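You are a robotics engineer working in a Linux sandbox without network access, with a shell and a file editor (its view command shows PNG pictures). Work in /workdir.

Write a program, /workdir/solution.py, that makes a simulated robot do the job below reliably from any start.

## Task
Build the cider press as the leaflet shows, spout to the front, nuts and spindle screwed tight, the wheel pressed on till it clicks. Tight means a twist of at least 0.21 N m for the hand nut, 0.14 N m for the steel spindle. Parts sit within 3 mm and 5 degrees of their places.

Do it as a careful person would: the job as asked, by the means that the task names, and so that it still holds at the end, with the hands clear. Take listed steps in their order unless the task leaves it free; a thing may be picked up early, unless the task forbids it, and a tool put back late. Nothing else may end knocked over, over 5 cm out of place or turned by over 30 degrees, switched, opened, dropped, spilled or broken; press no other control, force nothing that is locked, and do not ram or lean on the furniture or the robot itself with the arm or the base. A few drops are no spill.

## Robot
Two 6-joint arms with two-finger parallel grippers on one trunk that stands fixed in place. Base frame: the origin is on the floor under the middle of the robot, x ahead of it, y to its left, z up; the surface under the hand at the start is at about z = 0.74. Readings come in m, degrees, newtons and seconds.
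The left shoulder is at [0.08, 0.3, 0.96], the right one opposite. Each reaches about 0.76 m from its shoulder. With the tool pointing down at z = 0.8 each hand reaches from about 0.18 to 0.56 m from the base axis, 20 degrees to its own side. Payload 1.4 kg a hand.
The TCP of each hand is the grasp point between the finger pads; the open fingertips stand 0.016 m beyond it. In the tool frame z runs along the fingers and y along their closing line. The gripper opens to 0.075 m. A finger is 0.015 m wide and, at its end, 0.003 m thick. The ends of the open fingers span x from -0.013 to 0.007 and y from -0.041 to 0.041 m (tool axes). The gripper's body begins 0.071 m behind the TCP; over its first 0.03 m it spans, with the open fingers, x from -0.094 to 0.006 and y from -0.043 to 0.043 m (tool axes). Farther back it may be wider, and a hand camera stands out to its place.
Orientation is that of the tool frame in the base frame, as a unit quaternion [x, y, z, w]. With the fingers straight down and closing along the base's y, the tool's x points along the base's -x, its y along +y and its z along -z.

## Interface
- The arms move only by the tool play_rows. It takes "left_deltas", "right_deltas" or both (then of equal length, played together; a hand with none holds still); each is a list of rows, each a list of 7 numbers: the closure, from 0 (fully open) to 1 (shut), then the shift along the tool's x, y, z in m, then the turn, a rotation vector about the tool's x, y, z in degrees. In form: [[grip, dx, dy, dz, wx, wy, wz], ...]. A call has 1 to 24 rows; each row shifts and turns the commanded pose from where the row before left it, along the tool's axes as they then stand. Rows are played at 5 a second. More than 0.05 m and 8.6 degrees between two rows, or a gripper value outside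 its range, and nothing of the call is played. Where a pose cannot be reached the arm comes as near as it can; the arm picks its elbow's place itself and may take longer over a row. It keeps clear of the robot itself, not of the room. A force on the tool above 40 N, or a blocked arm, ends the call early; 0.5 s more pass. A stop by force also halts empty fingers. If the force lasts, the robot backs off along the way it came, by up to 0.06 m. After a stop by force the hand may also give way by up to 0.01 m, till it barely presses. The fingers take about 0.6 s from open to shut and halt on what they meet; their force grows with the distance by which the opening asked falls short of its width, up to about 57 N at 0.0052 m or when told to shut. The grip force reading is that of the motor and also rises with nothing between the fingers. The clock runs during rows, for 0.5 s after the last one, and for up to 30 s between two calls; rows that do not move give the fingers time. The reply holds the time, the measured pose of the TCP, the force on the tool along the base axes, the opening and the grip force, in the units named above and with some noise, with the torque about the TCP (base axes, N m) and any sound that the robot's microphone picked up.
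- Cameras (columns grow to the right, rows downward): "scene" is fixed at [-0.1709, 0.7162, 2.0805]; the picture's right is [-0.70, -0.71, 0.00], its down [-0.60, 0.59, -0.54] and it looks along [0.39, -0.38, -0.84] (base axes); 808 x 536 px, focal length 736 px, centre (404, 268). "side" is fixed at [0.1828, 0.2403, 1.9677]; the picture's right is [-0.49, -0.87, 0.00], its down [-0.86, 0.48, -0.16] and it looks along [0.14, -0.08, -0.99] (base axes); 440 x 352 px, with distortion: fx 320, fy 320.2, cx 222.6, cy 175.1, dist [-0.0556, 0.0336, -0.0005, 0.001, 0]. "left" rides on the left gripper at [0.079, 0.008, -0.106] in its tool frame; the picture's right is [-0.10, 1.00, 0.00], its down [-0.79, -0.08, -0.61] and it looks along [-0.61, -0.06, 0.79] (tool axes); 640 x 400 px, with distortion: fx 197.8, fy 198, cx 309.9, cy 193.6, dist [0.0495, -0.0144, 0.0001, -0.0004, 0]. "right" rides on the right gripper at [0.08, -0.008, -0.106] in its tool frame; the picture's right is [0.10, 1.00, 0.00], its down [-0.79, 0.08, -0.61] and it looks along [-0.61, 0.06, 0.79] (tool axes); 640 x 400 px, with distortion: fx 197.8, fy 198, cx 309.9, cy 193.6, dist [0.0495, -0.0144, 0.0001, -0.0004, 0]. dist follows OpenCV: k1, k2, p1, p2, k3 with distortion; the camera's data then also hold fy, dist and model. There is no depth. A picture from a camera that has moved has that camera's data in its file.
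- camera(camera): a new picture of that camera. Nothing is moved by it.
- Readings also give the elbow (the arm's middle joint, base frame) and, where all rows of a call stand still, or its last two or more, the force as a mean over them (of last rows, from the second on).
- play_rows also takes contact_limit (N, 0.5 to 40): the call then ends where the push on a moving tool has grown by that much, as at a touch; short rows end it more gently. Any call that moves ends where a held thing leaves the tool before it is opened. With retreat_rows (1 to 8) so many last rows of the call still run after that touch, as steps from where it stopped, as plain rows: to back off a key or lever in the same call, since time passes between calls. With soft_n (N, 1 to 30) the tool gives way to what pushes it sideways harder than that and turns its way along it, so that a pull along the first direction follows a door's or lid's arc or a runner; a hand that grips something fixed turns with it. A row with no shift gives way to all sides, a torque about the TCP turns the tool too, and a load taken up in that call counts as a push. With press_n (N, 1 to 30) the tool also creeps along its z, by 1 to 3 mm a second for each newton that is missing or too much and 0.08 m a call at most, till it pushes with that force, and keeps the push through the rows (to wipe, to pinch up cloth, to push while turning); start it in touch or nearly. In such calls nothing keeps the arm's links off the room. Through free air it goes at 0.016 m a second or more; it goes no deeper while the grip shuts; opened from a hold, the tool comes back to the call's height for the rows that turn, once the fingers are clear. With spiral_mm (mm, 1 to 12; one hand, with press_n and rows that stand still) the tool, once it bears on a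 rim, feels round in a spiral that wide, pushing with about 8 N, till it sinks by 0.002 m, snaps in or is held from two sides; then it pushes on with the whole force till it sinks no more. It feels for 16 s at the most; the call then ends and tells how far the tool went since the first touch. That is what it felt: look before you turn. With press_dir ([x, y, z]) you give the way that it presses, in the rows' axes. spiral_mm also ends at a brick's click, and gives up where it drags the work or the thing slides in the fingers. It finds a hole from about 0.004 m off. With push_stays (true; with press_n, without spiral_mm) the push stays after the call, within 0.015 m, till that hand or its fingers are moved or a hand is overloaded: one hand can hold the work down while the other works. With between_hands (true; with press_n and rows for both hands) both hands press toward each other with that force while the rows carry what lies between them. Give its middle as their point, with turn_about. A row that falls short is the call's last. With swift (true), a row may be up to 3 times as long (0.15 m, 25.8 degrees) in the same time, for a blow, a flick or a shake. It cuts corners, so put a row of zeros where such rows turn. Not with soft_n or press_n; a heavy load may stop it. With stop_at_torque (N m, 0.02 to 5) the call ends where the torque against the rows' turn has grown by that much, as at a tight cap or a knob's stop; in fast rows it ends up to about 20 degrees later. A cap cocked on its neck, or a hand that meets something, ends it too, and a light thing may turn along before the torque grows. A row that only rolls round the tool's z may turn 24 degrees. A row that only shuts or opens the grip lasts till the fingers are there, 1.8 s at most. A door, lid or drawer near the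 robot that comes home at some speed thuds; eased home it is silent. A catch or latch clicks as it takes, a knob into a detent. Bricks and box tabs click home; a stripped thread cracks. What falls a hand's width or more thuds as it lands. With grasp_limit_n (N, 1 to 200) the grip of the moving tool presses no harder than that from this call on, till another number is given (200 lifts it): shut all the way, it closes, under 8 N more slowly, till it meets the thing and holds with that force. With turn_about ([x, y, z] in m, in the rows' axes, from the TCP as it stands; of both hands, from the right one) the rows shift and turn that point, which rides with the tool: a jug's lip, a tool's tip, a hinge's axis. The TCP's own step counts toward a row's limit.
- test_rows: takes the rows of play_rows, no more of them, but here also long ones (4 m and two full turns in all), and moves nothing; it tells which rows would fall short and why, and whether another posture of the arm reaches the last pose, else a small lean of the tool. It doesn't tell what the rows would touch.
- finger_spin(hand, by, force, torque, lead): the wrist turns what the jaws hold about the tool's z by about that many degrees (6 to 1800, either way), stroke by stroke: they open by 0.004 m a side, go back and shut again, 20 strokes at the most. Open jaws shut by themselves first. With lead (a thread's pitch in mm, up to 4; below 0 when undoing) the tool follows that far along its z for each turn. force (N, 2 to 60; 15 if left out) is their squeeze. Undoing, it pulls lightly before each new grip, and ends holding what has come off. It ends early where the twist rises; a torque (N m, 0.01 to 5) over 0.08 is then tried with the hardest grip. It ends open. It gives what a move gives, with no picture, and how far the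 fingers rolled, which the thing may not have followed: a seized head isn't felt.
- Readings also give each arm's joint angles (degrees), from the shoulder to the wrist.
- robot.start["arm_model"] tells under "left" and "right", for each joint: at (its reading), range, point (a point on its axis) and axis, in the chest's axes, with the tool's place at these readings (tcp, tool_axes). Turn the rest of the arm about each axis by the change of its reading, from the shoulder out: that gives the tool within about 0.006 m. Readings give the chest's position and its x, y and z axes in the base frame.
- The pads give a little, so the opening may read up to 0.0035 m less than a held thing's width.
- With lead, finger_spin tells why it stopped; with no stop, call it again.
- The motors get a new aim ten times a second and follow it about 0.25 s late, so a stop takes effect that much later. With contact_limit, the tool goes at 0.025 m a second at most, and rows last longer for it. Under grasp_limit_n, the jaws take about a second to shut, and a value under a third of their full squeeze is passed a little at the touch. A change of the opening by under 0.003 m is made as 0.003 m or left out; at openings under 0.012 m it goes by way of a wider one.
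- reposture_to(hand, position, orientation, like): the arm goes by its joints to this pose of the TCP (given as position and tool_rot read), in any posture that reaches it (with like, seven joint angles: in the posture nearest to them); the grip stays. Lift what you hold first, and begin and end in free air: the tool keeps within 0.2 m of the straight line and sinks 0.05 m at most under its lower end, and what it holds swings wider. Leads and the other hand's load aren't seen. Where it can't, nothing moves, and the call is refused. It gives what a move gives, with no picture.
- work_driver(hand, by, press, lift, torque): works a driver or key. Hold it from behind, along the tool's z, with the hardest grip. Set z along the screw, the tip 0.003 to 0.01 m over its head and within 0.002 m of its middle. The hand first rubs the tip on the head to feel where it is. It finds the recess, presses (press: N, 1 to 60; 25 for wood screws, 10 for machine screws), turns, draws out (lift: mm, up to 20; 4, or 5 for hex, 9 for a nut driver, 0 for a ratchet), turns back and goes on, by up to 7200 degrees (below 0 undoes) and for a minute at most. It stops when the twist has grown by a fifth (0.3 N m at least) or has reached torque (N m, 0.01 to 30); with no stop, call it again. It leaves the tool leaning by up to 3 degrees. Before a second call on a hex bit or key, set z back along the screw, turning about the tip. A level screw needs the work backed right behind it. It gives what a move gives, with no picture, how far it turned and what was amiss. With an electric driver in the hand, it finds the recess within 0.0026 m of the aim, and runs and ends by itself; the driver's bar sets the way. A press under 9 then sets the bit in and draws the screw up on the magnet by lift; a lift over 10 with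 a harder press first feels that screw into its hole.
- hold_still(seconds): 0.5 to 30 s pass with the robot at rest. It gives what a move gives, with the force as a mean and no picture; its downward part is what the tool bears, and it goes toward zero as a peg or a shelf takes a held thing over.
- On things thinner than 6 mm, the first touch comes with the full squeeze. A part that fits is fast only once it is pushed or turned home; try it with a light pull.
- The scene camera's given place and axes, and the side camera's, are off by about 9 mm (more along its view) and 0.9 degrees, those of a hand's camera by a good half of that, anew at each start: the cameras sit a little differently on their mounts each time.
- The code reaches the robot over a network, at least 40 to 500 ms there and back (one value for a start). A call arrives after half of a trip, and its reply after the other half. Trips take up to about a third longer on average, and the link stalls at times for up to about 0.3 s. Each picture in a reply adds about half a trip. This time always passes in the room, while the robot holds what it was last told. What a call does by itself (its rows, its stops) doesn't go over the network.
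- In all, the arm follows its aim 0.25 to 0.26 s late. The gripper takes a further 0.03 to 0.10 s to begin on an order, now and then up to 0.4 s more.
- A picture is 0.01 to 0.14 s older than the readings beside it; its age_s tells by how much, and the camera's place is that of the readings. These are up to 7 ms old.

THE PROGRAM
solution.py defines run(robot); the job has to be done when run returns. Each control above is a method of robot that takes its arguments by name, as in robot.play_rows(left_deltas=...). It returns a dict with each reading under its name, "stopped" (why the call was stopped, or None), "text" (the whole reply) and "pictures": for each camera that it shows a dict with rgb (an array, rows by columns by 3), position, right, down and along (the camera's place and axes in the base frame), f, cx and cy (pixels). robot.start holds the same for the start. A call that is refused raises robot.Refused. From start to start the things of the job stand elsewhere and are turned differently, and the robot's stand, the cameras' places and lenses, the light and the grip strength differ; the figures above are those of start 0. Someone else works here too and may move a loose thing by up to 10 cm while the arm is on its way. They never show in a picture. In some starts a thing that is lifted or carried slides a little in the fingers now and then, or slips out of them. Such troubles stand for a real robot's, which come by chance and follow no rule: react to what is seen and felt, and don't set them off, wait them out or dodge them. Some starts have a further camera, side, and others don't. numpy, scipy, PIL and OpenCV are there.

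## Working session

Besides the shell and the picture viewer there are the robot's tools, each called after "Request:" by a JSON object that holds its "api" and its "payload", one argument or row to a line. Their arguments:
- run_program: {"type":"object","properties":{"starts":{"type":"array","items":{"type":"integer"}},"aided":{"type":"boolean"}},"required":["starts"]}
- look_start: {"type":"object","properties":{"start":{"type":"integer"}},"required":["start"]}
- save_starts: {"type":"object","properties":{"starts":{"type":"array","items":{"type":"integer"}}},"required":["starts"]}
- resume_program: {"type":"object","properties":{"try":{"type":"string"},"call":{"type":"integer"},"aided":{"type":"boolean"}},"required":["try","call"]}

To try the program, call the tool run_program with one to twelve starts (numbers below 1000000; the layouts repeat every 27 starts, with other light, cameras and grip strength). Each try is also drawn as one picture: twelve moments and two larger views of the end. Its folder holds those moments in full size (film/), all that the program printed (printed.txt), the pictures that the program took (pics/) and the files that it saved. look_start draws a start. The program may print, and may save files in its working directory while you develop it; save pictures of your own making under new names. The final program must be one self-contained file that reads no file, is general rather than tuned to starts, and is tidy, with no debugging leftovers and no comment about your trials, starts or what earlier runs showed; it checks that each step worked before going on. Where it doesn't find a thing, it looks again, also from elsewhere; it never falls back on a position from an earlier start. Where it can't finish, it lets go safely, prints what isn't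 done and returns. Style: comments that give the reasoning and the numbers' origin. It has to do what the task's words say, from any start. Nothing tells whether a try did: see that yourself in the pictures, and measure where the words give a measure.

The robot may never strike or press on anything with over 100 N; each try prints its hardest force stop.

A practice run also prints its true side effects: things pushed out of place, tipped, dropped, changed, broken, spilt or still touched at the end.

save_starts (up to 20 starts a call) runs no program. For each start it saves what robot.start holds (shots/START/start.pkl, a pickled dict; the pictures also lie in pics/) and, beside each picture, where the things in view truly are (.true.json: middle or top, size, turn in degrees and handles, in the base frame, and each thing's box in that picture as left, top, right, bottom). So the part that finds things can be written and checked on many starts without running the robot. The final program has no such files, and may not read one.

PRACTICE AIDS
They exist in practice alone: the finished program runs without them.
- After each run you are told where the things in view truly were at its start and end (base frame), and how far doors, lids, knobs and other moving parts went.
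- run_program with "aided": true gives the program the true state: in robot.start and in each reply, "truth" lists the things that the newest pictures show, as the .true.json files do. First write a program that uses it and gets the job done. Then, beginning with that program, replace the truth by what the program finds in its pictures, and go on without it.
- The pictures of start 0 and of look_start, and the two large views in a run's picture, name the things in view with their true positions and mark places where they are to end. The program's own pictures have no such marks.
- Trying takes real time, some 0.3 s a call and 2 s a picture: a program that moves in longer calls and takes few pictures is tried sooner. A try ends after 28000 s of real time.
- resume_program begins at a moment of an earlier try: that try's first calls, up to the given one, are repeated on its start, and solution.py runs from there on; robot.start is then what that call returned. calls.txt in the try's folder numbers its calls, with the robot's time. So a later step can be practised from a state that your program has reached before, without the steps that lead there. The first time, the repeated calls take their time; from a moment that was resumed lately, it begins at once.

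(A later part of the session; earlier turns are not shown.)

```bash
cd /workdir; cat dev/src/10_geometry.py dev/src/20_robot.py dev/src/30_parts.py
```

```text
import functools
import heapq
import itertools

import cv2
import numpy as np
from scipy.spatial import ConvexHull
from scipy.spatial.transform import Rotation

# --------------------------------------------------------------------------------------
# Poses.  Lengths are in m, angles in degrees, a pose is a 4 x 4 matrix or a stack of them.
# A step is a small change of pose: three shifts, then a rotation vector.
# --------------------------------------------------------------------------------------

MM = 0.001
TABLE_Z = 0.74
UP = np.array([0.0, 0.0, 1.0])


def shift(x=0.0, y=0.0, z=0.0):
    x, y, z = np.broadcast_arrays(x, y, z)
    pose = np.zeros(x.shape + (4, 4)) + np.eye(4)
    pose[..., 0, 3], pose[..., 1, 3], pose[..., 2, 3] = x, y, z
    return pose


def _turn(angle, i, j):
    angle = np.radians(angle)
    pose = np.zeros(np.shape(angle) + (4, 4)) + np.eye(4)
    pose[..., i, i] = pose[..., j, j] = np.cos(angle)
    pose[..., j, i] = np.sin(angle)
    pose[..., i, j] = -np.sin(angle)
    return pose


def turn_x(angle):
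    return _turn(angle, 1, 2)


def turn_y(angle):
    return _turn(angle, 2, 0)


def turn_z(angle):
    return _turn(angle, 0, 1)


def pose_of(rotation, place):
    pose = shift(*np.moveaxis(np.asarray(place, float), -1, 0))
    pose[..., :3, :3] = rotation.as_matrix()
    return pose


def moved(pose, by):
    """The pose shifted along the axes of the frame that it is given in."""
    return shift(*np.moveaxis(np.asarray(by, float), -1, 0)) @ pose


def inverse(pose):
    back = np.zeros_like(pose) + np.eye(4)
    back[..., :3, :3] = np.swapaxes(pose[..., :3, :3], -1, -2)
    back[..., :3, 3] = -(back[..., :3, :3] @ pose[..., :3, 3:])[..., 0]
    return back


def apply(pose, points):
    points = np.asarray(points, float)
    if pose.ndim == 2:
        return points @ pose[:3, :3].T + pose[:3, 3]
    return points @ np.swapaxes(pose[..., :3, :3], -1, -2) + pose[..., None, :3, 3]


def from_step(step):
    step = np.asarray(step, float)
    return pose_of(Rotation.from_rotvec(np.radians(step[..., 3:])), step[..., :3])


def to_step(pose):
    turn = np.degrees(Rotation.from_matrix(pose[..., :3, :3]).as_rotvec())
    return np.concatenate([pose[..., :3, 3], turn], -1)


def carry_step(pose):
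    """Matrix that takes a small step in a pose's own axes to the frame that the pose is given in."""
    axes = pose[:3, :3]
    return np.block([[axes, np.radians(np.cross(pose[:3, 3], axes.T).T)], [np.zeros((3, 3)), axes]])


def yaw_of(pose):
    return np.degrees(np.arctan2(pose[..., 1, 0] - pose[..., 0, 1], pose[..., 0, 0] + pose[..., 1, 1]))


def lean_of(pose):
    """Angle between a pose's z and the z of the frame that it is given in."""
    return np.degrees(np.arccos(np.clip(pose[..., 2, 2], -1, 1)))


def wrap(angle, period=360.0):
    return (angle + period / 2) % period - period / 2


def unit(vector):
    return vector / np.maximum(np.linalg.norm(vector, axis=-1, keepdims=True), 1e-12)


def size(vector):
    return np.linalg.norm(vector, axis=-1)


# --------------------------------------------------------------------------------------
# Shapes: unions of convex solids, each spanned between two like polygons, given in mm.
# --------------------------------------------------------------------------------------

GREY, WOOD, RED, BLACK, STEEL, HIDDEN = range(6)


def polygon(sides, apothem):
    """Regular polygon with a flat facing +x."""
    angle = np.radians((np.arange(sides) + 0.5) * 360 / sides)
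    return apothem / np.cos(np.pi / sides) * np.c_[np.cos(angle), np.sin(angle)]


def circle(radius, sides=20):
    return polygon(sides, radius * (1 + 2 * np.cos(np.pi / sides)) / 3)


def oblong(x0, x1, y0, y1):
    return np.array([[x1, y0], [x1, y1], [x0, y1], [x0, y0]])


def solid(outline, z0, z1, stuff, at=np.eye(4), top=None, smooth=False):
    top = outline if top is None else top
    rings = [apply(at, np.c_[ring, np.full(len(ring), z)]) for ring, z in ((outline, z0), (top, z1))]
    return [(np.vstack(rings) * MM, stuff, smooth)]


def rod(radius, z0, z1, stuff, at=np.eye(4), top=None, sides=20):
    return solid(circle(radius, sides), z0, z1, stuff, at, None if top is None else circle(top, sides), True)


def wall(inner, outer, z0, z1, stuff, smooth=False):
    """A ring between two like polygons, one solid for each side."""
    solids = []
    for k in range(len(inner)):
        solids += solid(np.array([outer[k - 1], outer[k], inner[k], inner[k - 1]]), z0, z1, stuff, smooth=smooth)
    return solids


class Shape:
    """Solids with their planes (to cast rays at and to keep clear of) and their edges (to find in pictures)."""

    def __init__(self, solids):
        self.solids = solids
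        most = max(len(corners) // 2 for corners, _, _ in solids) + 2
        self.normals = np.zeros((len(solids), most, 3))
        self.offsets = np.ones((len(solids), most))
        self.stuff = np.array([stuff for _, stuff, _ in solids])
        self.corners = np.vstack([corners for corners, _, _ in solids])
        self.middles = np.array([corners.mean(0) for corners, _, _ in solids])
        self.radii = np.array([size(corners - corners.mean(0)).max() for corners, _, _ in solids])
        self.middle = (self.corners.min(0) + self.corners.max(0)) / 2
        self.half = self.corners.max(0) - self.middle
        self.radius = size(self.corners - self.middle).max()
        edges, first = [], 0
        for index, (corners, _, smooth) in enumerate(solids):
            n = len(corners) // 2
            low, high, k = corners[:n], corners[n:], np.arange(n)
            after = (k + 1) % n
            caps = [np.cross(ring - ring[0], ring[after] - ring[0]).sum(0) for ring in (low, high)]
            normals = unit(np.vstack(caps + [np.cross(high[after] - low, high - low[after])]))
            centres = np.vstack([low.mean(0), high.mean(0), (low + low[after] + high + high[after]) / 4])
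            normals *= np.sign(((centres - corners.mean(0)) * normals).sum(1))[:, None]
            self.normals[index, :n + 2] = normals
            self.offsets[index, :n + 2] = (normals * centres).sum(1)
            # Columns: two corners, the solid, two faces, and whether it shows only in outline.
            for a, b, other, soft in ((k, after, 0, False), (n + k, n + after, 1, False),
                                      (after, n + after, after + 2, smooth and n > 4)):
                edges.append(np.column_stack(np.broadcast_arrays(first + a, first + b, index, k + 2, other, soft)))
            first += 2 * n
        self.edges = np.vstack(edges).astype(int)

    def cast(self, origin, rays):
        """For unit rays from one origin: those that hit, with distance, stuff and normal, nearest last."""

        def passes(middles, radii, chosen):
            along = chosen @ (middles - origin).T
            return (((middles - origin) ** 2).sum(-1) - along ** 2 < radii ** 2) & (along > -radii)

        near = np.flatnonzero(passes(self.middle, self.radius, rays))
        ray, index = np.nonzero(passes(self.middles, self.radii, rays[near]))
        ray = near[ray]
        slope = np.einsum("nfi,ni->nf", self.normals[index], rays[ray])
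        slope[np.abs(slope) < 1e-9] = 1e-9
        reach = (self.offsets - self.normals @ origin)[index] / slope
        enter = np.where(slope < 0, reach, -np.inf)
        face, enter = enter.argmax(1), enter.max(1)
        hits = np.flatnonzero((enter > 0) & (enter < np.where(slope > 0, reach, np.inf).min(1)))
        hits = hits[np.argsort(-enter[hits])]
        return ray[hits], enter[hits], self.stuff[index[hits]], self.normals[index[hits], face[hits]]

    def distances(self, points, within):
        """Distance of each point from the shape; infinite where it is surely over `within`."""
        found = np.full(len(points), np.inf)
        near = np.flatnonzero((np.abs(points - self.middle) - self.half).max(1) < within)
        apart = (points[near] ** 2).sum(1)[:, None] - 2 * points[near] @ self.middles.T + (self.middles ** 2).sum(1)
        point, index = np.nonzero(apart < (self.radii + within[near, None]) ** 2)
        beyond = np.einsum("nfi,ni->nf", self.normals[index], points[near[point]]) - self.offsets[index]
        caps, sides = beyond[:, :2].max(1), beyond[:, 2:].max(1)
        np.minimum.at(found, near[point], np.where(np.minimum(caps, sides) > 0, np.hypot(caps, sides),
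                                                   np.maximum(caps, sides)))
        return found

    def edges_from(self, origin):
        """Corner pairs of the edges that may show from this point."""
        facing = self.normals @ origin > self.offsets
        one, other = (facing[self.edges[:, 2], self.edges[:, k]] for k in (3, 4))
        return self.edges[np.where(self.edges[:, 5] > 0, one != other, one | other), :2]

    def cloud(self):
        """Evenly spread points of the shape, which stand for it while it is carried."""
        rng = np.random.default_rng(0)
        points = np.vstack([self.corners] + [rng.dirichlet(np.full(len(corners), 0.08), 30 + int(1e5 * r * r)) @ corners
                                             for (corners, _, _), r in zip(self.solids, self.radii)])
        apart, chosen = size(points - self.middle) + 1, []
        while len(chosen) < 130 and apart.max() > 8 * MM:
            chosen.append(apart.argmax())
            apart = np.minimum(apart, size(points - points[chosen[-1]]))
        return points[chosen]
# --------------------------------------------------------------------------------------
# The robot's build.  Link lengths and joint ranges are those of robot.start["arm_model"],
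# with the joints' signs chosen alike for both arms.
# --------------------------------------------------------------------------------------

SIDE = {"left": 1, "right": -1}
LOW = np.array([-148.0, -88, 2, -88, -88, -118])
HIGH = np.array([148.0, 118, 175, 88, 88, 118])
UPPER_ARM, FOREARM = 0.264, np.hypot(0.06, 0.245)
STRAIGHT = np.degrees(np.arctan2(0.06, 0.245))
WRIST_TO_TOOL = shift(0.044, 0, 0.1663)
LINKS = ((np.eye(4), turn_z, 2), (shift(0.02), turn_y, 1), (shift(z=UPPER_ARM), turn_y, 1),
         (shift(-0.06, 0, 0.245), turn_y, 1), (shift(z=0.074), turn_x, 0), (np.eye(4), turn_z, 2))
WIDEST = 0.075


def shoulder(hand):
    return shift(0.06, 0.3 * SIDE[hand], 0.96)


def frames(hand, joints):
    """Poses of the six links and, last, of the tool."""
    found = [shoulder(hand)]
    for k, (link, turn, _) in enumerate(LINKS):
        found.append(found[-1] @ link @ turn(joints[..., k]))
    return found[1:] + [found[-1] @ WRIST_TO_TOOL]


def joints_for(hand, tool):
    """Joint angles with the elbow up; a pose out of reach gives an elbow beyond straight."""
    wrist = (inverse(shoulder(hand)) @ tool @ inverse(WRIST_TO_TOOL))[..., :3, 3]
    swing = np.degrees(np.arctan2(wrist[..., 1], wrist[..., 0]))
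    axes = turn_z(-swing) @ tool
    pitch = np.arctan2(axes[..., 0, 2], axes[..., 2, 2]) % (2 * np.pi)
    out = np.hypot(wrist[..., 0], wrist[..., 1]) - 0.02 - 0.074 * np.sin(pitch)
    up = wrist[..., 2] - 0.074 * np.cos(pitch)
    bend = np.arccos(np.clip((out ** 2 + up ** 2 - UPPER_ARM ** 2 - FOREARM ** 2) / (2 * UPPER_ARM * FOREARM), -1, 1))
    lift = np.degrees(np.arctan2(out, up) - np.arctan2(FOREARM * np.sin(bend), UPPER_ARM + FOREARM * np.cos(bend)))
    elbow = np.degrees(bend) + STRAIGHT
    return np.stack([swing, lift, elbow, np.degrees(pitch) - lift - elbow,
                     np.degrees(np.arcsin(np.clip(-axes[..., 1, 2], -1, 1))),
                     np.degrees(np.arctan2(axes[..., 1, 0], axes[..., 1, 1]))], -1)


def joint_axes(links):
    return (np.stack([pose[..., :3, axis] for pose, (_, _, axis) in zip(links, LINKS)], -2),
            np.stack([pose[..., :3, 3] for pose in links[:6]], -2))


def joint_torques(links, point, force, torque=(0, 0, 0)):
    """What a force at a point of the hand, and a torque on the hand, come to at each joint."""
    axes, places = joint_axes(links)
    return (axes * (np.cross(point[..., None, :] - places, force) + torque)).sum(-1)


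def own_weight(links):
    """Rough torques of the arm's own weight; they only scale the bending that is calibrated."""
    total = 0
    for k, mass, middle in ((1, 1.24, (0, 0, 0.132)), (2, 0.85, (-0.054, 0, 0.12)), (3, 0.46, (-0.05, 0, 0.058)),
                            (4, 0.35, (0, 0, 0.004)), (5, 0.7, (0.005, 0, 0.08))):
        total = total + joint_torques(links, (links[k] @ (*middle, 1))[..., :3], -9.81 * mass * UP) * (np.arange(6) <= k)
    return total


def strain(joints):
    """Cost of a posture: small in the middle of the joints' ranges, infinite where there is no room to correct."""
    room = np.minimum(joints - LOW, HIGH - joints)
    bend = joints[..., 2] - STRAIGHT
    cost = ((7 / np.maximum(room, 1)) ** 2).sum(-1) + (28 / np.maximum(bend, 1)) ** 2
    return np.where((room.min(-1) > 4) & (bend > 13), cost, np.inf)


# Sections of a finger in mm, from its outline in the hand cameras' pictures: z, the two ends in x, thickness.
FINGER = np.array([(15.5, -1.4, 2.9, 1.6), (12, -4.4, 7, 2.7), (-5.3, -17.8, 5, 7.1), (-33, -37.8, 5.4, 16.7),
                   (-47, -58, 6, 23), (-57, -92, 6, 26), (-70, -92, 6, 26)])

# Balls round the rest of the arm in mm: link (6 is the tool), middle, radius.
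BALLS = np.array([(6, x, y, -84, 20) for x in (-10, -44, -78) for y in (-32, 0, 32)]
                 + [(6, -44, 0, z, 34) for z in (-115, -145, -175)]
                 + [(6, x, 0, -118, 9) for x in (0, 16, 32, 48, 64)] + [(6, 88, 0, -116, 21)]
                 + [(3, x, 0, z, 33) for x, z in ((-45, 74), (-50, 37), (0, 0))]
                 + [(2, -58, 0, z, 35) for z in (45, 85, 125, 165, 205)] + [(2, -15, 0, 0, 52)]
                 + [(1, 0, 0, z, 42) for z in (80, 130, 180, 220)])


def balls_at(links):
    poses = np.stack(np.broadcast_arrays(*links), -3)[..., BALLS[:, 0], :3, :]
    return (poses[..., :3] @ (BALLS[:, 1:4, None] * MM))[..., 0] + poses[..., 3]


@functools.cache
def finger_points(width_mm):
    """Points on both fingers, each with the radius that covers the gaps between them."""
    points = []
    for z in (15.5, 12, 7, 1, -6, -14, -23, -33, -44, -56, -68):
        far, near, thick = (np.interp(-z, -FINGER[:, 0], FINGER[:, k]) for k in (1, 2, 3))
        for x in np.linspace(far, near, 2 + int((near - far) / (10 - 0.15 * z))):
            points += [(x, side * (width_mm / 2 + y), z, 0.05 * (16 - z)) for side in (1, -1) for y in (0, thick)]
    return np.array(points) * MM


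@functools.cache
def hand_shape(width_mm):
    """The hand as its camera sees it.  The open fingers' ends have true edges; the rest only hides things."""
    solids = solid(oblong(-95, 8, -62, 62), -101, -52, HIDDEN)
    for side in (1, -1):
        at = shift(0, side * (width_mm / 2 - 0.6)) @ np.diag([1, side, 1, 1])
        for k, pair in enumerate(zip(FINGER[1:], FINGER)):
            plain = k < 3 and width_mm > 73
            grow = 0 if plain else 1.2
            low, high = (oblong(far - grow, near + grow, -grow / 2, thick + grow) for _, far, near, thick in pair)
            solids += solid(low, pair[0][0], pair[1][0] + grow * (k == 0), BLACK if plain else HIDDEN, at, high)
    return Shape(solids)
# --------------------------------------------------------------------------------------
# The parts.  Sizes are in mm, fitted to the parts' edges in close pictures.  A part's frame
# lies in the middle of its underside, with z up as it sits in the press.
# --------------------------------------------------------------------------------------


class Grip:
    """Two opposite faces to hold a part by: their middle, the closing line (its y), width and free gap."""

    def __init__(self, middle, axes, width, gap=7, cost=0.0):
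        self.pose = shift(*np.array(middle) * MM) @ axes
        self.width, self.opening, self.cost = width * MM, (width + 2 * gap) * MM, cost


class Kind:
    """What is known of a kind of part.

    `turns` is how many times in a full turn it looks alike, `rests` are the poses in which it can lie
    on a table (the one that it comes in first), and `mass` is in kg.
    """

    def __init__(self, name, solids, turns, grips=(), rests=(np.eye(4),), mass=0.0, rise=25):
        self.name, self.shape, self.turns, self.grips, self.mass = name, Shape(solids), turns, grips, mass
        self.rise = rise * MM
        self.alike = turn_z(np.arange(turns) * 360 / turns)
        self.rests = [moved(rest, -UP * apply(rest, self.shape.corners)[:, 2].min()) for rest in rests]


ROUND = 24
PLATE, ROD_Y, PLATE_TOP, SHOULDER_Z, ROD_TOP = (111.5, 147.5), 122.4, 19.8, 163.8, 203.0
ACROSS_X, ACROSS_Y, ACROSS_Z = turn_z(90), np.eye(4), turn_x(90)


def base_solids():
    solids = solid(oblong(-PLATE[0], PLATE[0], -PLATE[1], PLATE[1]), 0, PLATE_TOP, WOOD)
    for side in (1, -1):
        solids += rod(7.9, PLATE_TOP, SHOULDER_Z, STEEL, shift(0, side * ROD_Y))
        solids += rod(3.7, SHOULDER_Z, ROD_TOP, STEEL, shift(0, side * ROD_Y), sides=12)
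        solids += rod(5, PLATE_TOP, 33.2, BLACK, shift(-104.3, side * 19.5), sides=12)
        for x in (73, -73):
            solids += rod(6.6, PLATE_TOP, 26.2, BLACK, shift(x, side * 73), sides=12)
    return solids


def ring_solids():
    inner, slot_in, slot_out, outer = (polygon(8, apothem) for apothem in (50.4, 54.2, 65.9, 70.5))
    solids = wall(inner, slot_in, 0, 19.8, BLACK) + wall(slot_out, outer, 0, 19.8, BLACK)
    solids += wall(slot_in, slot_out, 0, 4, BLACK)
    end = np.array([[54.2, 20.3], [65.9, 20.3], slot_out[0]])
    between = np.vstack([end, (end[1::-1] * [1, -1]) @ turn_z(45)[:2, :2].T])
    for k in range(8):
        solids += solid(between, 4, 19.8, BLACK, turn_z(45 * k))
    return solids


def beam_solids():
    solids = solid(oblong(-138.4, 138.4, -16.2, 16.2), 0, 20.4, RED)
    for x, radius in ((-ROD_Y, 4.0), (0, 5.5), (ROD_Y, 4.0)):
        solids += rod(radius, -0.05, 20.45, BLACK, shift(x), sides=12)
    return solids


def wheel_solids():
    solids = wall(circle(35, 24), circle(44.1, 24), 0, 8.5, RED, True) + rod(12.8, 0, 22.4, RED)
    for k in range(6):
        solids += solid(oblong(10, 36, -3.9, 3.9), 1, 6.8, RED, turn_z(60 * k))
    return solids


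BASE = Kind("base", base_solids(), 1)
RACK = Kind("rack", solid(oblong(-112.2, 112.2, -46.2, 46.2), 0, 28.6, WOOD), 2)
CUP = Kind("cup", rod(28.3, 0, 6.6, WOOD) + rod(14.3, 6.6, 48.4, WOOD) + rod(7.7, 48, 48.5, HIDDEN), ROUND)
BOWL = Kind("bowl", wall(circle(92.5, 48), circle(94.7, 48), 0, 22.6, STEEL, True) + rod(92.7, 0, 2.8, STEEL, sides=24)
            + solid(polygon(8, 49.7), 2.8, 7.4, STEEL), 8)
SPOUT = Shape([solid(oblong(-127.4, -94, *across), *upward, STEEL)[0] for across, upward in
               (((-12.1, 12.1), (9.9, 11.5)), ((-12.1, -10.1), (11.5, 14)), ((10.1, 12.1), (11.5, 14)))])
PAN = Kind("pan", BOWL.shape.solids + SPOUT.solids, 1, mass=0.15,
           grips=[Grip(apply(turn_z(a), (93.6, 0, 16)), turn_z(a + 90), 2.2, 8) for a in range(-150, 151, 15)])
RING = Kind("ring", ring_solids(), 8, [Grip((60.4, 0, 15), ACROSS_X, 20.2, 5)], mass=0.08)
STAVE = Kind("stave", solid(oblong(-20, 20, -5, 5), 0, 97, WOOD), 2, mass=0.03, rise=32,
             grips=[Grip((0, 0, 86), ACROSS_Y, 10), Grip((0, 0, 88), ACROSS_X, 40, 3.5, cost=1.0)])
RACK_SLOTS = [shift(x, y, 8) for x in (-81, -27, 27, 81) for y in (-25, 25)]
FULL_RACK = Kind("rack of staves", RACK.shape.solids + [solid(oblong(-20, 20, -5, 5), 0, 97, WOOD, slot)[0]
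                                                        for slot in RACK_SLOTS], 2)
HOOP = Kind("hoop", wall(polygon(8, 50.3), polygon(8, 71.6), 0, 15.3, RED), 8, [Grip((61, 0, 12), ACROSS_X, 21.3)],
            mass=0.08)
RAM = Kind("ram", rod(48.9, 0, 13.4, WOOD, sides=32) + rod(14, 13.4, 111, WOOD) + rod(14.4, 111, 114, STEEL), ROUND,
           [Grip((0, 0, 102), ACROSS_Y, 28, 8)], mass=0.1)
BEAM = Kind("beam", beam_solids(), 2, mass=0.2,
            grips=[Grip((x, 0, 12.5), ACROSS_Y, 32.4, cost=abs(x) / 50) for x in (0, -30, 30, -60, 60)]
            + [Grip((x, 0, 11), ACROSS_Z, 22, 5, cost=abs(x) / 50) for x in (-18, 18, -45, 45)])
NUT = Kind("nut", solid(polygon(8, 14.8), 0, 17, BLACK), 8, [Grip((0, 0, 12.5), ACROSS_X, 29.6, 6)], mass=0.02)
SPINDLE = Kind("spindle", rod(5.7, 0, 46.2, STEEL, sides=12) + solid(polygon(6, 13), 46.2, 63.5, STEEL)
               + rod(3.9, 63.5, 78.4, STEEL, sides=12), 6,
               [Grip((0, 0, 55), ACROSS_X, 26, 8), Grip((0, 0, 55), ACROSS_Y, 30, 6, cost=0.5)], [turn_y(-81)], mass=0.06)
WHEEL = Kind("wheel", wheel_solids(), 6, mass=0.04,
             grips=[Grip((0, 0, 18), turn_z(a), 25.6) for a in (0, 15, 30, 45)])
```

```bash
cd /workdir; cat dev/src/40_vision.py dev/src/50_arm.py
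```

```text
# --------------------------------------------------------------------------------------
# Pictures, and finding the edges of shapes in them.  A scene is a list of (shape, pose).
# --------------------------------------------------------------------------------------


class Picture:
    """A picture with its lens.  Camera axes: x to the right, y down, z along the view."""

    def __init__(self, data):
        self.rgb = np.asarray(data["rgb"], np.float32)
        self.focal = np.array([data["f"], data.get("fy", data["f"])], float)
        # The given centre counts from a pixel's corner, this program from its middle.
        self.centre = np.array([data["cx"], data["cy"]], float) - 0.5
        self.dist = np.array(data.get("dist", np.zeros(5)), float)
        self.pose = pose_of(Rotation.from_matrix(np.array([data["right"], data["down"], data["along"]]).T),
                            data["position"])

    def _bend(self, flat):
        k1, k2, p1, p2, k3 = self.dist
        x, y = flat[..., 0], flat[..., 1]
        # The polynomial holds only within the picture, whose corners lie at r2 = 3.7.
        r2 = np.minimum(x * x + y * y, 3.8)
        gain = 1 + r2 * (k1 + r2 * (k2 + r2 * k3))
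        return np.stack([x * gain + 2 * p1 * x * y + p2 * (r2 + 2 * x * x),
                         y * gain + 2 * p2 * x * y + p1 * (r2 + 2 * y * y)], -1)

    def pixels(self, points):
        """Pixels of points given in the camera's axes."""
        flat = np.clip(points[..., :2] / np.maximum(points[..., 2:], 1e-4), -20, 20)
        return self._bend(flat) * self.focal + self.centre

    def rays(self, pixels):
        bent = (np.asarray(pixels, float) - self.centre) / self.focal
        flat = bent.copy()
        for _ in range(5):
            flat += bent - self._bend(flat)
        return unit(np.concatenate([flat, np.ones_like(flat[..., :1])], -1))

    def inside(self, pixels, border=3):
        rows, columns = self.rgb.shape[:2]
        return ((pixels > border) & (pixels < np.array([columns, rows]) - 1 - border)).all(-1)

    def sample(self, pixels, layers=None):
        layers = self.rgb if layers is None else layers
        grid = pixels.reshape(len(pixels), -1, 2).astype(np.float32)
        found = cv2.remap(layers, grid, None, cv2.INTER_LINEAR, borderMode=cv2.BORDER_REPLICATE)
        return found.reshape(pixels.shape[:-1] + layers.shape[2:])

    def grid(self, step):
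        rows, columns = self.rgb.shape[:2]
        return np.stack(np.meshgrid(np.arange(step // 2, columns, step), np.arange(step // 2, rows, step)), -1)

    def uncovered(self, scene):
        """1 for the pixels that show nothing of this scene, else 0."""
        grid = self.grid(4)
        covered = first_hits(self.pose, self.rays(grid.reshape(-1, 2)), scene)[3] >= 0
        covered = cv2.dilate(covered.reshape(grid.shape[:2]).astype(np.float32), np.ones((3, 3)))
        return 1 - cv2.resize(covered, self.rgb.shape[1::-1])

    def balance(self, scene):
        """Scale the colours so that the grey table, the commonest thing at its height, is 1."""
        grid = self.grid(10).reshape(-1, 2)
        rays = self.rays(grid)
        depth, _, _, which = first_hits(self.pose, rays, scene)
        hit = apply(self.pose, rays * depth[:, None])
        colour = self.rgb[grid[:, 1], grid[:, 0]]
        plain = (np.ptp(colour, axis=1) < 0.38 * colour.max(1)) & (colour.mean(1) > 0.55 * np.percentile(colour, 85))
        table = plain & (which < 0) & (np.abs(hit[:, 0] - 0.6) < 0.22) & (np.abs(hit[:, 1] - 0.05) < 0.6)
        self.rgb = self.rgb / np.median(colour[table if table.sum() > 25 else plain if plain.any() else ~plain], 0)


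def first_hits(camera, rays, scene):
    """What rays from the camera meet in a scene on the table: distance, stuff, normal, which shape."""
    rays = rays @ camera[:3, :3].T
    depth = np.minimum((TABLE_Z - camera[2, 3]) / np.minimum(rays[:, 2], -1e-3), 5.0)
    stuff, which, normal = np.full(len(rays), GREY), np.full(len(rays), -1), np.tile(UP, (len(rays), 1))
    for index, (shape, pose) in enumerate(scene):
        ray, distance, met, face = shape.cast(apply(inverse(pose), camera[:3, 3]), rays @ pose[:3, :3])
        nearer = distance < depth[ray]
        ray = ray[nearer]
        depth[ray], stuff[ray], which[ray] = distance[nearer], met[nearer], index
        normal[ray] = face[nearer] @ pose[:3, :3].T
    return depth, stuff, normal, which


def stuff_layers(picture):
    """For each stuff how much each pixel looks like it, from 0 to 1; for steel its brightness instead."""
    red, green, blue = np.moveaxis(picture.rgb + 0.04, -1, 0)
    bright = (red + green + blue) / 3
    redness, warmth = (red - green) / red, (green - blue) / green

    def ramp(value, low, high):
        return np.clip((value - low) / (high - low), 0, 1)

    return {RED: ramp(redness - 0.9 * warmth, 0.2, 0.42),
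            WOOD: ramp(warmth, 0.14, 0.3) * ramp(redness, 0.08, 0.2) * (1 - ramp(redness - 0.9 * warmth, 0.2, 0.42)),
            BLACK: (1 - ramp(bright, 0.42, 0.62)) * (1 - ramp(redness, 0.15, 0.3)),
            STEEL: 2.5 * np.log(bright + 0.1)}


def contrast_table():
    """For each pair of stuffs a mix of red, green and blue that rises from the first to the second.

    Red and wood are told by hue, which shadows leave alone, black by brightness.  Pairs with no
    entry differ only by shading or gleam, of unknown sign.
    """
    table = np.zeros((6, 6, 3))
    for lows, high, mix in (((GREY, STEEL, BLACK), RED, (1, -1, 0)), ((WOOD,), RED, (1.1, -2.2, 0.6)),
                            ((GREY, STEEL), WOOD, (1, 0, -1)), ((BLACK,), WOOD, (1, 0, 0)),
                            ((BLACK,), GREY, (0.33, 0.33, 0.33)), ((BLACK,), STEEL, (0.33, 0.33, 0.33))):
        for low in lows:
            table[low, high], table[high, low] = mix, -np.array(mix)
    return table


CONTRAST = contrast_table()
QUARTER_TURN = np.array([[0, 1], [-1, 0]])


class Edges:
    """Points on the edges that one shape of a scene shows, and the steps of colour found across them."""

    def __init__(self, picture, scene, index):
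        self.picture = picture
        shape, pose = scene[index]
        view = inverse(picture.pose) @ pose
        ends = shape.corners[shape.edges_from(inverse(view)[:3, 3])]
        length = size(np.diff(picture.pixels(apply(view, ends)), axis=1)[:, 0])
        # Short edges of round things take turns, so that the spacing holds along a whole curve.
        spacing = np.clip(length.sum() / 500, 2, 5)
        count = np.diff(np.r_[0, np.round(np.cumsum(np.minimum(length, 500) / spacing))]).astype(int)
        edge = np.repeat(np.arange(len(ends)), count)
        part = (np.arange(len(edge)) - np.repeat(np.cumsum(count) - count, count) + 0.5) / count[edge]
        along = ends[edge, 1] - ends[edge, 0]
        points = ends[edge, 0] + part[:, None] * along
        seen = apply(view, points)
        pixels = picture.pixels(seen)
        across = unit(picture.pixels(apply(view, points + 1e-4 * unit(along))) - pixels) @ QUARTER_TURN
        keep = np.flatnonzero(picture.inside(pixels) & (seen[:, 2] > 0.02))
        # Rays just beside an edge tell whether it is hidden, and what lies on its two sides.
        rays = picture.rays(pixels[keep] + np.array([-0.8, 0.8])[:, None, None] * across[keep])
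        depth, stuff, normal, which = (found.reshape((2, len(keep)) + found.shape[1:]) for found in
                                       first_hits(picture.pose, rays.reshape(-1, 3), scene))
        distance = size(seen[keep])
        slack = 0.002 + 0.022 * distance
        apart = np.diff(rays * depth[..., None], axis=0)[0] @ picture.pose[:3, :3].T
        outline = (stuff[0] != stuff[1]) | (which[0] != which[1]) | (np.abs((apart * normal).sum(-1)).max(0) > 0.004)
        shows = (((which == index) & (np.abs(depth - distance) < slack)).any(0)
                 & (depth > distance - slack).all(0) & (stuff != HIDDEN).all(0)
                 & (outline | ((normal[0] * normal[1]).sum(1) < 0.85)))
        keep = keep[shows]
        self.pixels, self.across, self.stuff = pixels[keep], across[keep], stuff[:, shows]
        self.mix = CONTRAST[self.stuff[0], self.stuff[1]]
        self.sure = self.mix.any(1)
        self.mix[~self.sure] = 0.33
        # A pose is judged by the outline, and by its sure part alone if there is enough of that.
        self.telling = outline[shows] & (self.sure | (self.sure.sum() < 0.4 * outline[shows].sum()))
        grade = np.stack([((picture.pixels(seen[keep] + 1e-5 * view[:3, k]) - self.pixels) * self.across).sum(1)
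                          for k in range(3)], 1) / 1e-5
        # Pixels across each edge for a step of the shape in its own axes.
        self.slopes = np.c_[grade, np.radians(np.cross(points[keep], grade))]

    def search(self, reach):
        """For each half pixel across each edge: how clear a step of colour peaks there, and exactly where."""
        steps = np.arange(-2 * reach - 4, 2 * reach + 5) / 2
        lines = (self.pixels[:, None, None] + steps[:, None, None] * self.across[:, None, None]
                 + np.array([-0.7, 0.7])[:, None] * (self.across @ QUARTER_TURN)[:, None, None])
        colour = self.picture.sample(lines).mean(2)
        level = np.einsum("nsc,nc->ns", colour, self.mix)
        by_hue = (self.mix.min(1) * self.mix.max(1) < 0)[:, None]
        # A step is told by ratios, which shading leaves alone, and placed by plain levels, whose blur is
        # even on both sides.
        ratio = np.where(by_hue, 0.6 * level / (colour.mean(2) + 0.15), np.sign(level) * np.log(np.abs(level) + 0.15))
        rise, sharp = (ratio[:, 4:] - ratio[:, :-4])[:, 1:-1], level[:, 2:] - level[:, :-2]
        score = np.where(self.sure[:, None], rise, np.abs(rise))
        peak = (score[:, 1:-1] >= score[:, :-2]) & (score[:, 1:-1] >= score[:, 2:])
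        clear = peak * np.maximum(score[:, 1:-1], 0) ** 2 / (score[:, 1:-1] ** 2 + 0.09 ** 2)
        windows = np.lib.stride_tricks.sliding_window_view(sharp[:, 1:-1], 5, 1)
        mass = np.maximum(windows * np.sign(rise[:, 1:-1, None]), 1e-6) ** 3
        # Blur and gamma make the darker or more coloured stuff look 0.3 pixels smaller than it is.
        bias = 0.3 * self.sure * np.sign(self.stuff[0] - self.stuff[1])
        return clear, steps[4:-4] + mass @ (np.arange(-2, 3) / 2) / mass.sum(2) + bias[:, None]


def rough_step(edges, clear, allowed, rng):
    """The step that lays most edges on steps of colour at once; nearest steps alone mislead at thin walls."""
    root = np.linalg.cholesky(allowed)
    worth, rows = np.where(edges.sure, 1, 0.5), np.arange(len(clear))
    best = rng.normal(size=(40, 6))
    for blur in (4, 3, 2.5, 2, 1.6):
        field = cv2.GaussianBlur(clear, (25, 1), blur) * blur * 2.5
        field = np.pad(np.minimum(field, cv2.dilate(clear, np.ones((1, 9)))), ((0, 0), (1, 1)))
        tries = np.vstack([np.zeros(6), best, rng.multivariate_normal(best.mean(0), 1.6 * np.cov(best.T), 300)])
        columns = np.clip(np.rint(2 * tries @ (edges.slopes @ root).T + field.shape[1] // 2), 0, field.shape[1] - 1)
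        score = field[rows, columns.astype(int)] @ worth / worth.sum() - 0.005 * (tries ** 2).sum(1)
        best = tries[np.argsort(-score)[:25]]
    return root @ best[:5].mean(0)


class Match:
    """A shape of a scene matched to a picture, by a step in its own axes with the covariance `allowed`.

    `firm` and `pull` are the normal equations of that step; `share` is the part of its `points`
    outline points that the picture bears out.
    """

    def __init__(self, picture, scene, index, allowed, rng):
        self.points, self.share, self.step = 0, 0.0, np.zeros(6)
        shape, pose = scene[index]
        for first in (True, False):
            start = self.step
            edges = Edges(picture, scene[:index] + [(shape, pose @ from_step(start))] + scene[index + 1:], index)
            if edges.telling.sum() < 8:
                self.points = 0
                return
            doubt = np.sqrt(((edges.slopes @ allowed) * edges.slopes).sum(1).max()) if first else 0
            clear, places = edges.search(int(np.clip(2.5 * doubt, 4, 30)))
            if first:
                self.step = rough_step(edges, clear, allowed, rng)
            rows = np.arange(len(clear))
            for blur in (1.3, 1.0, 0.8, 0.7):
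                misses = places - (edges.slopes @ (self.step - start))[:, None]
                nearest = (clear * np.exp(-0.5 * (misses / blur) ** 2)).argmax(1)
                misses, strength = misses[rows, nearest], clear[rows, nearest]
                weighted = edges.slopes.T * strength * np.where(edges.sure, 2.0, 0.6) / (1 + (misses / blur) ** 2) ** 2
                self.firm = weighted @ edges.slopes
                self.pull = weighted @ misses + self.firm @ self.step
                self.step = allowed @ np.linalg.solve(np.eye(6) + self.firm @ allowed, self.pull)
            self.points = edges.telling.sum()
            self.share = ((strength > 0.22) & (np.abs(misses) < 1.1))[edges.telling].mean()
            if np.abs(edges.slopes @ self.step).max() < 2:
                return
# --------------------------------------------------------------------------------------
# An arm: where it truly is, and how to get it somewhere in spite of its soft, sticky joints.
# --------------------------------------------------------------------------------------

# Each joint pulls like a spring toward its command, in N m a degree (measured against a fixed rod).
STIFFNESS = np.radians([80.0, 80, 80, 10, 10, 10])
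# Half the play between motor and link, in degrees (readings against the motion seen in pictures).
PLAY = np.array([0.17, 0, 0, 0.06, 0.15, 0.06])

# What the readings do not know, each with six numbers, and how large it is to be expected: the joints'
# zeros, their bending in degrees a N m, the place of the shoulder, the camera's seat on the hand, and a
# small rest that wanders with the posture.
ZEROS, BENDING, STAND, MOUNT, WANDER = (slice(k, k + 6) for k in range(0, 30, 6))
USUAL_ERRORS = np.r_[np.zeros(6), 0.06, 0.03, 0.03, 0.15, 0.15, 0.1, np.zeros(18)]
ERROR_SPREAD = np.r_[np.full(6, 2.0), 0.001, 0.05, 0.05, 0.2, 0.2, 0.15, 0.009, 0.009, 0.009, 0.7, 0.7, 0.01,
                     0.0032, 0.0032, 0.0065, 0.6, 0.6, 0.6, 0.0006, 0.0006, 0.0006, 0.14, 0.14, 0.14]


class Trouble(Exception):
    """A step did not go as planned; the text says what was seen."""


class Arm:
    def __init__(self, robot, hand):
        self.robot, self.hand = robot, hand
        self.errors = USUAL_ERRORS.copy()
        # How far the command has to lead a joint that turns forward or back.  Every free move corrects these.
        self.lead = {1: np.array([0.55, 1.25, 0.85, 0.85, 0.9, 0.7]), -1: -np.array([0.55, 1.25, 0.75, 1.1, 0.9, 0.7])}
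        self.held, self.grip, self.opening, self.joints = None, None, WIDEST, None
        # Till the table has been looked over, the hand stays above the rods, the tallest things on it.
        self.floor = TABLE_Z + ROD_TOP * MM
        self.note(robot.start)
        self.mount = inverse(self.read) @ Picture(robot.start["pictures"][hand]).pose
        self.command = self.joints

    # ---- Where the arm is.

    def note(self, reply):
        """Take in a reply's readings.  A link follows its motor only once the play is used up."""
        self.read = pose_of(Rotation.from_quat(reply[self.hand + "_tool_rot"]), reply[self.hand + "_position"])
        motors = joints_for(self.hand, self.read)
        self.joints = motors if self.joints is None else np.clip(self.joints, motors - PLAY, motors + PLAY)
        self.width, self.reply = reply[self.hand + "_width"], reply

    def load(self, links):
        """Joint torques that carry the held part."""
        if self.held is None:
            return 0.0
        middle = (links[-1] @ self.held.pose @ (*self.held.kind.shape.middle, 1))[..., :3]
        return joint_torques(links, middle, 9.81 * self.held.kind.mass * UP)

    def _bent(self, joints, errors):
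        links = frames(self.hand, joints)
        return errors[..., ZEROS] + errors[..., BENDING] * (own_weight(links) - self.load(links))

    def _stand(self, errors):
        return shoulder(self.hand) @ from_step(errors[..., STAND]) @ inverse(shoulder(self.hand))

    def links(self, joints=None, errors=None):
        """True poses of the links and, last, of the tool."""
        joints, errors = self.joints if joints is None else joints, self.errors if errors is None else errors
        stand = self._stand(errors)
        links = [stand @ link for link in frames(self.hand, joints + self._bent(joints, errors))]
        return links[:-1] + [links[-1] @ from_step(errors[..., WANDER])]

    def tool(self, joints=None, errors=None):
        return self.links(joints, errors)[-1]

    def camera(self, joints=None, errors=None):
        errors = self.errors if errors is None else errors
        return self.tool(joints, errors) @ self.mount @ from_step(errors[..., MOUNT])

    def joints_to(self, tool):
        """Readings at which the tool truly has this pose."""
        true = joints_for(self.hand, inverse(self._stand(self.errors)) @ tool @ inverse(from_step(self.errors[WANDER])))
        return true - self._bent(true - self.errors[ZEROS], self.errors)

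    def outline(self, joints=None, width=None):
        """The arm as a scene, to keep clear of and to hide what lies behind it."""
        links = self.links(joints)
        blobs = [part for middle, radius in zip(balls_at(links) / MM, BALLS[:, 4])
                 for part in rod(radius, -radius, radius, HIDDEN, shift(*middle), sides=6)]
        return [(hand_shape(round((width or self.width) / MM)), links[-1]), (Shape(blobs), np.eye(4))]

    # ---- Moving.

    def pin(self, pose):
        """Make the command known.  Rows only add to it, and neither its start nor a stop is reported."""
        self.note(self.robot.reposture_to(hand=self.hand, position=pose[:3, 3].tolist(),
                                          orientation=Rotation.from_matrix(pose[:3, :3]).as_quat().tolist()))
        self.command = joints_for(self.hand, pose)

    def play(self, commands, openings=None, **options):
        """Send joint commands as rows, split where they would pass the limits of a row."""
        rows = []
        for command, opening in zip(commands, openings or itertools.repeat(self.opening)):
            command = np.clip(command, np.maximum(LOW, [-180, -180, STRAIGHT + 3, -180, -180, -180]), HIGH)
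            for count in itertools.count(1):
                poses = frames(self.hand, np.linspace(self.command, command, count + 1))[-1]
                steps = to_step(inverse(poses[:-1]) @ poses[1:])
                if size(steps[:, :3]).max() < 0.049 and size(steps[:, 3:]).max() < 8.5:
                    break
            rows += [[1 - opening / WIDEST, *step] for step in steps.tolist()]
            self.command, self.opening = command, opening
        for chunk in np.array_split(rows, -(-len(rows) // 24)):
            reply = self.robot.play_rows(**{self.hand + "_deltas": chunk.tolist()}, **options)
            self.note(reply)
            if reply["stopped"]:
                self.pin(self.read)
                raise Trouble(f"the {self.hand} arm was stopped: {reply['stopped']}")

    def aim(self, joints, way=0):
        """Command that moves each joint the given way to these angles, or with way 0 holds it there."""
        lead = np.where(way > 0, self.lead[1], np.where(way < 0, self.lead[-1], (self.lead[1] + self.lead[-1]) / 2))
        return joints + lead + self.load(frames(self.hand, joints)) / STIFFNESS

    def _rows_through(self, stops, pace):
        """Joint angles for each row on the way through these postures, easing in and out."""
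        stops = np.vstack([self.joints, stops])
        tools = frames(self.hand, stops)[-1]
        turns = np.abs(np.diff(stops, axis=0))
        length = np.maximum.reduce([size(np.diff(tools[:, :3, 3], axis=0)) / 0.04, turns[:, :3].max(1) / 5.5,
                                    size(to_step(inverse(tools[:-1]) @ tools[1:])[:, 3:]) / 7, turns.max(1) / 8])
        reached = np.r_[0, np.cumsum(length / pace + 1e-6)]
        count = int(reached[-1] + 1 + min(reached[-1], 1.5))
        speed = np.minimum(np.minimum(np.arange(count) + 1.5, count - np.arange(count)), 2.5)
        return np.stack([np.interp(np.cumsum(speed) / speed.sum() * reached[-1], reached, joint) for joint in stops.T], 1)

    def follow(self, stops, pace=1.0, free=True, opening=None):
        """Go through these postures and rest at the last.  In free air, learn from what is missing there."""
        path, start = self._rows_through(stops, pace), self.joints
        change = np.diff(np.vstack([start, path]), axis=0)
        ways = np.sign(change) * (np.abs(change) > 0.004)
        commands = [*self.aim(path, ways)] + [self.aim(path[-1], ways[-1])] * 2 + [self.aim(path[-1])]
        self.opening = self.opening if opening is None else opening
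        self.joints = np.where(np.abs(change).sum(0) > 1, path[-1] - ways[-1], start)
        self.play(commands)
        if free:
            short = np.clip(path[-1] - self.joints, -0.7, 0.7)
            # A joint that has not broken loose lacks more lead than it lacks angle.
            short += 0.07 * ways[-1] * (np.abs(self.joints - start) < 0.5 * np.abs(path[-1] - start))
            for way in (1, -1):
                self.lead[way] = self.lead[way] + short * (ways[-1] == way) * [1, 1, 1, 0.6, 0.6, 0.6]

    def line(self, tool, start=None):
        """Postures on a straight way of the tool to this pose."""
        start = self.tool() if start is None else start
        step = to_step(inverse(start) @ tool)
        count = 1 + int(size(step[:3]) / 0.012 + size(step[3:]) / 6)
        return self.joints_to(start @ from_step(step * np.linspace(0, 1, count + 1)[1:, None]))

    def toward(self, tool, point, lever):
        """The posture that brings a point of the tool nearest to where this pose has it.

        The wrist joints slip in jumps of about half a degree, so they stay where they are when they are
        that near, and the three smooth joints make up for it.  `lever` is the miss in m that one
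        degree of lean counts as.
        """
        goal = self.joints_to(tool)
        still = np.abs(goal - self.joints) < [0, 0, 0, 0.55, 0.5, 0.45]
        links = self.links(goal)
        axes, places = joint_axes(links)
        slopes = np.r_[np.radians(np.cross(axes, apply(tool, point) - places)).T, lever * axes.T]
        change = np.where(still, self.joints - goal, 0)
        change[:3] = -np.linalg.lstsq(slopes[:, :3], slopes @ change, rcond=None)[0]
        return np.where(np.abs(goal + change - self.joints) < 0.015, self.joints, goal + change)

    def settle(self, tool, within, point=(0, 0, 0), lever=0.0004, tries=6):
        """Correct in free air till a point of the tool is within so much of its place.  Returns the miss."""
        for left in range(tries, -1, -1):
            miss = apply(self.tool(), point) - apply(tool, point)
            lean = size(to_step(inverse(self.tool()) @ tool)[3:])
            if not left or (size(miss * [1, 1, 0.6]) < within and lean < 1.0 + 400 * within):
                return miss
            self.follow([self.toward(tool, point, lever)])

    def set_fingers(self, opening, **options):
        """Open or shut at rest.  The last row gives the fingers time to arrive."""
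        self.play([self.aim(self.joints)] * 3, [self.opening, opening, opening], **options)
```

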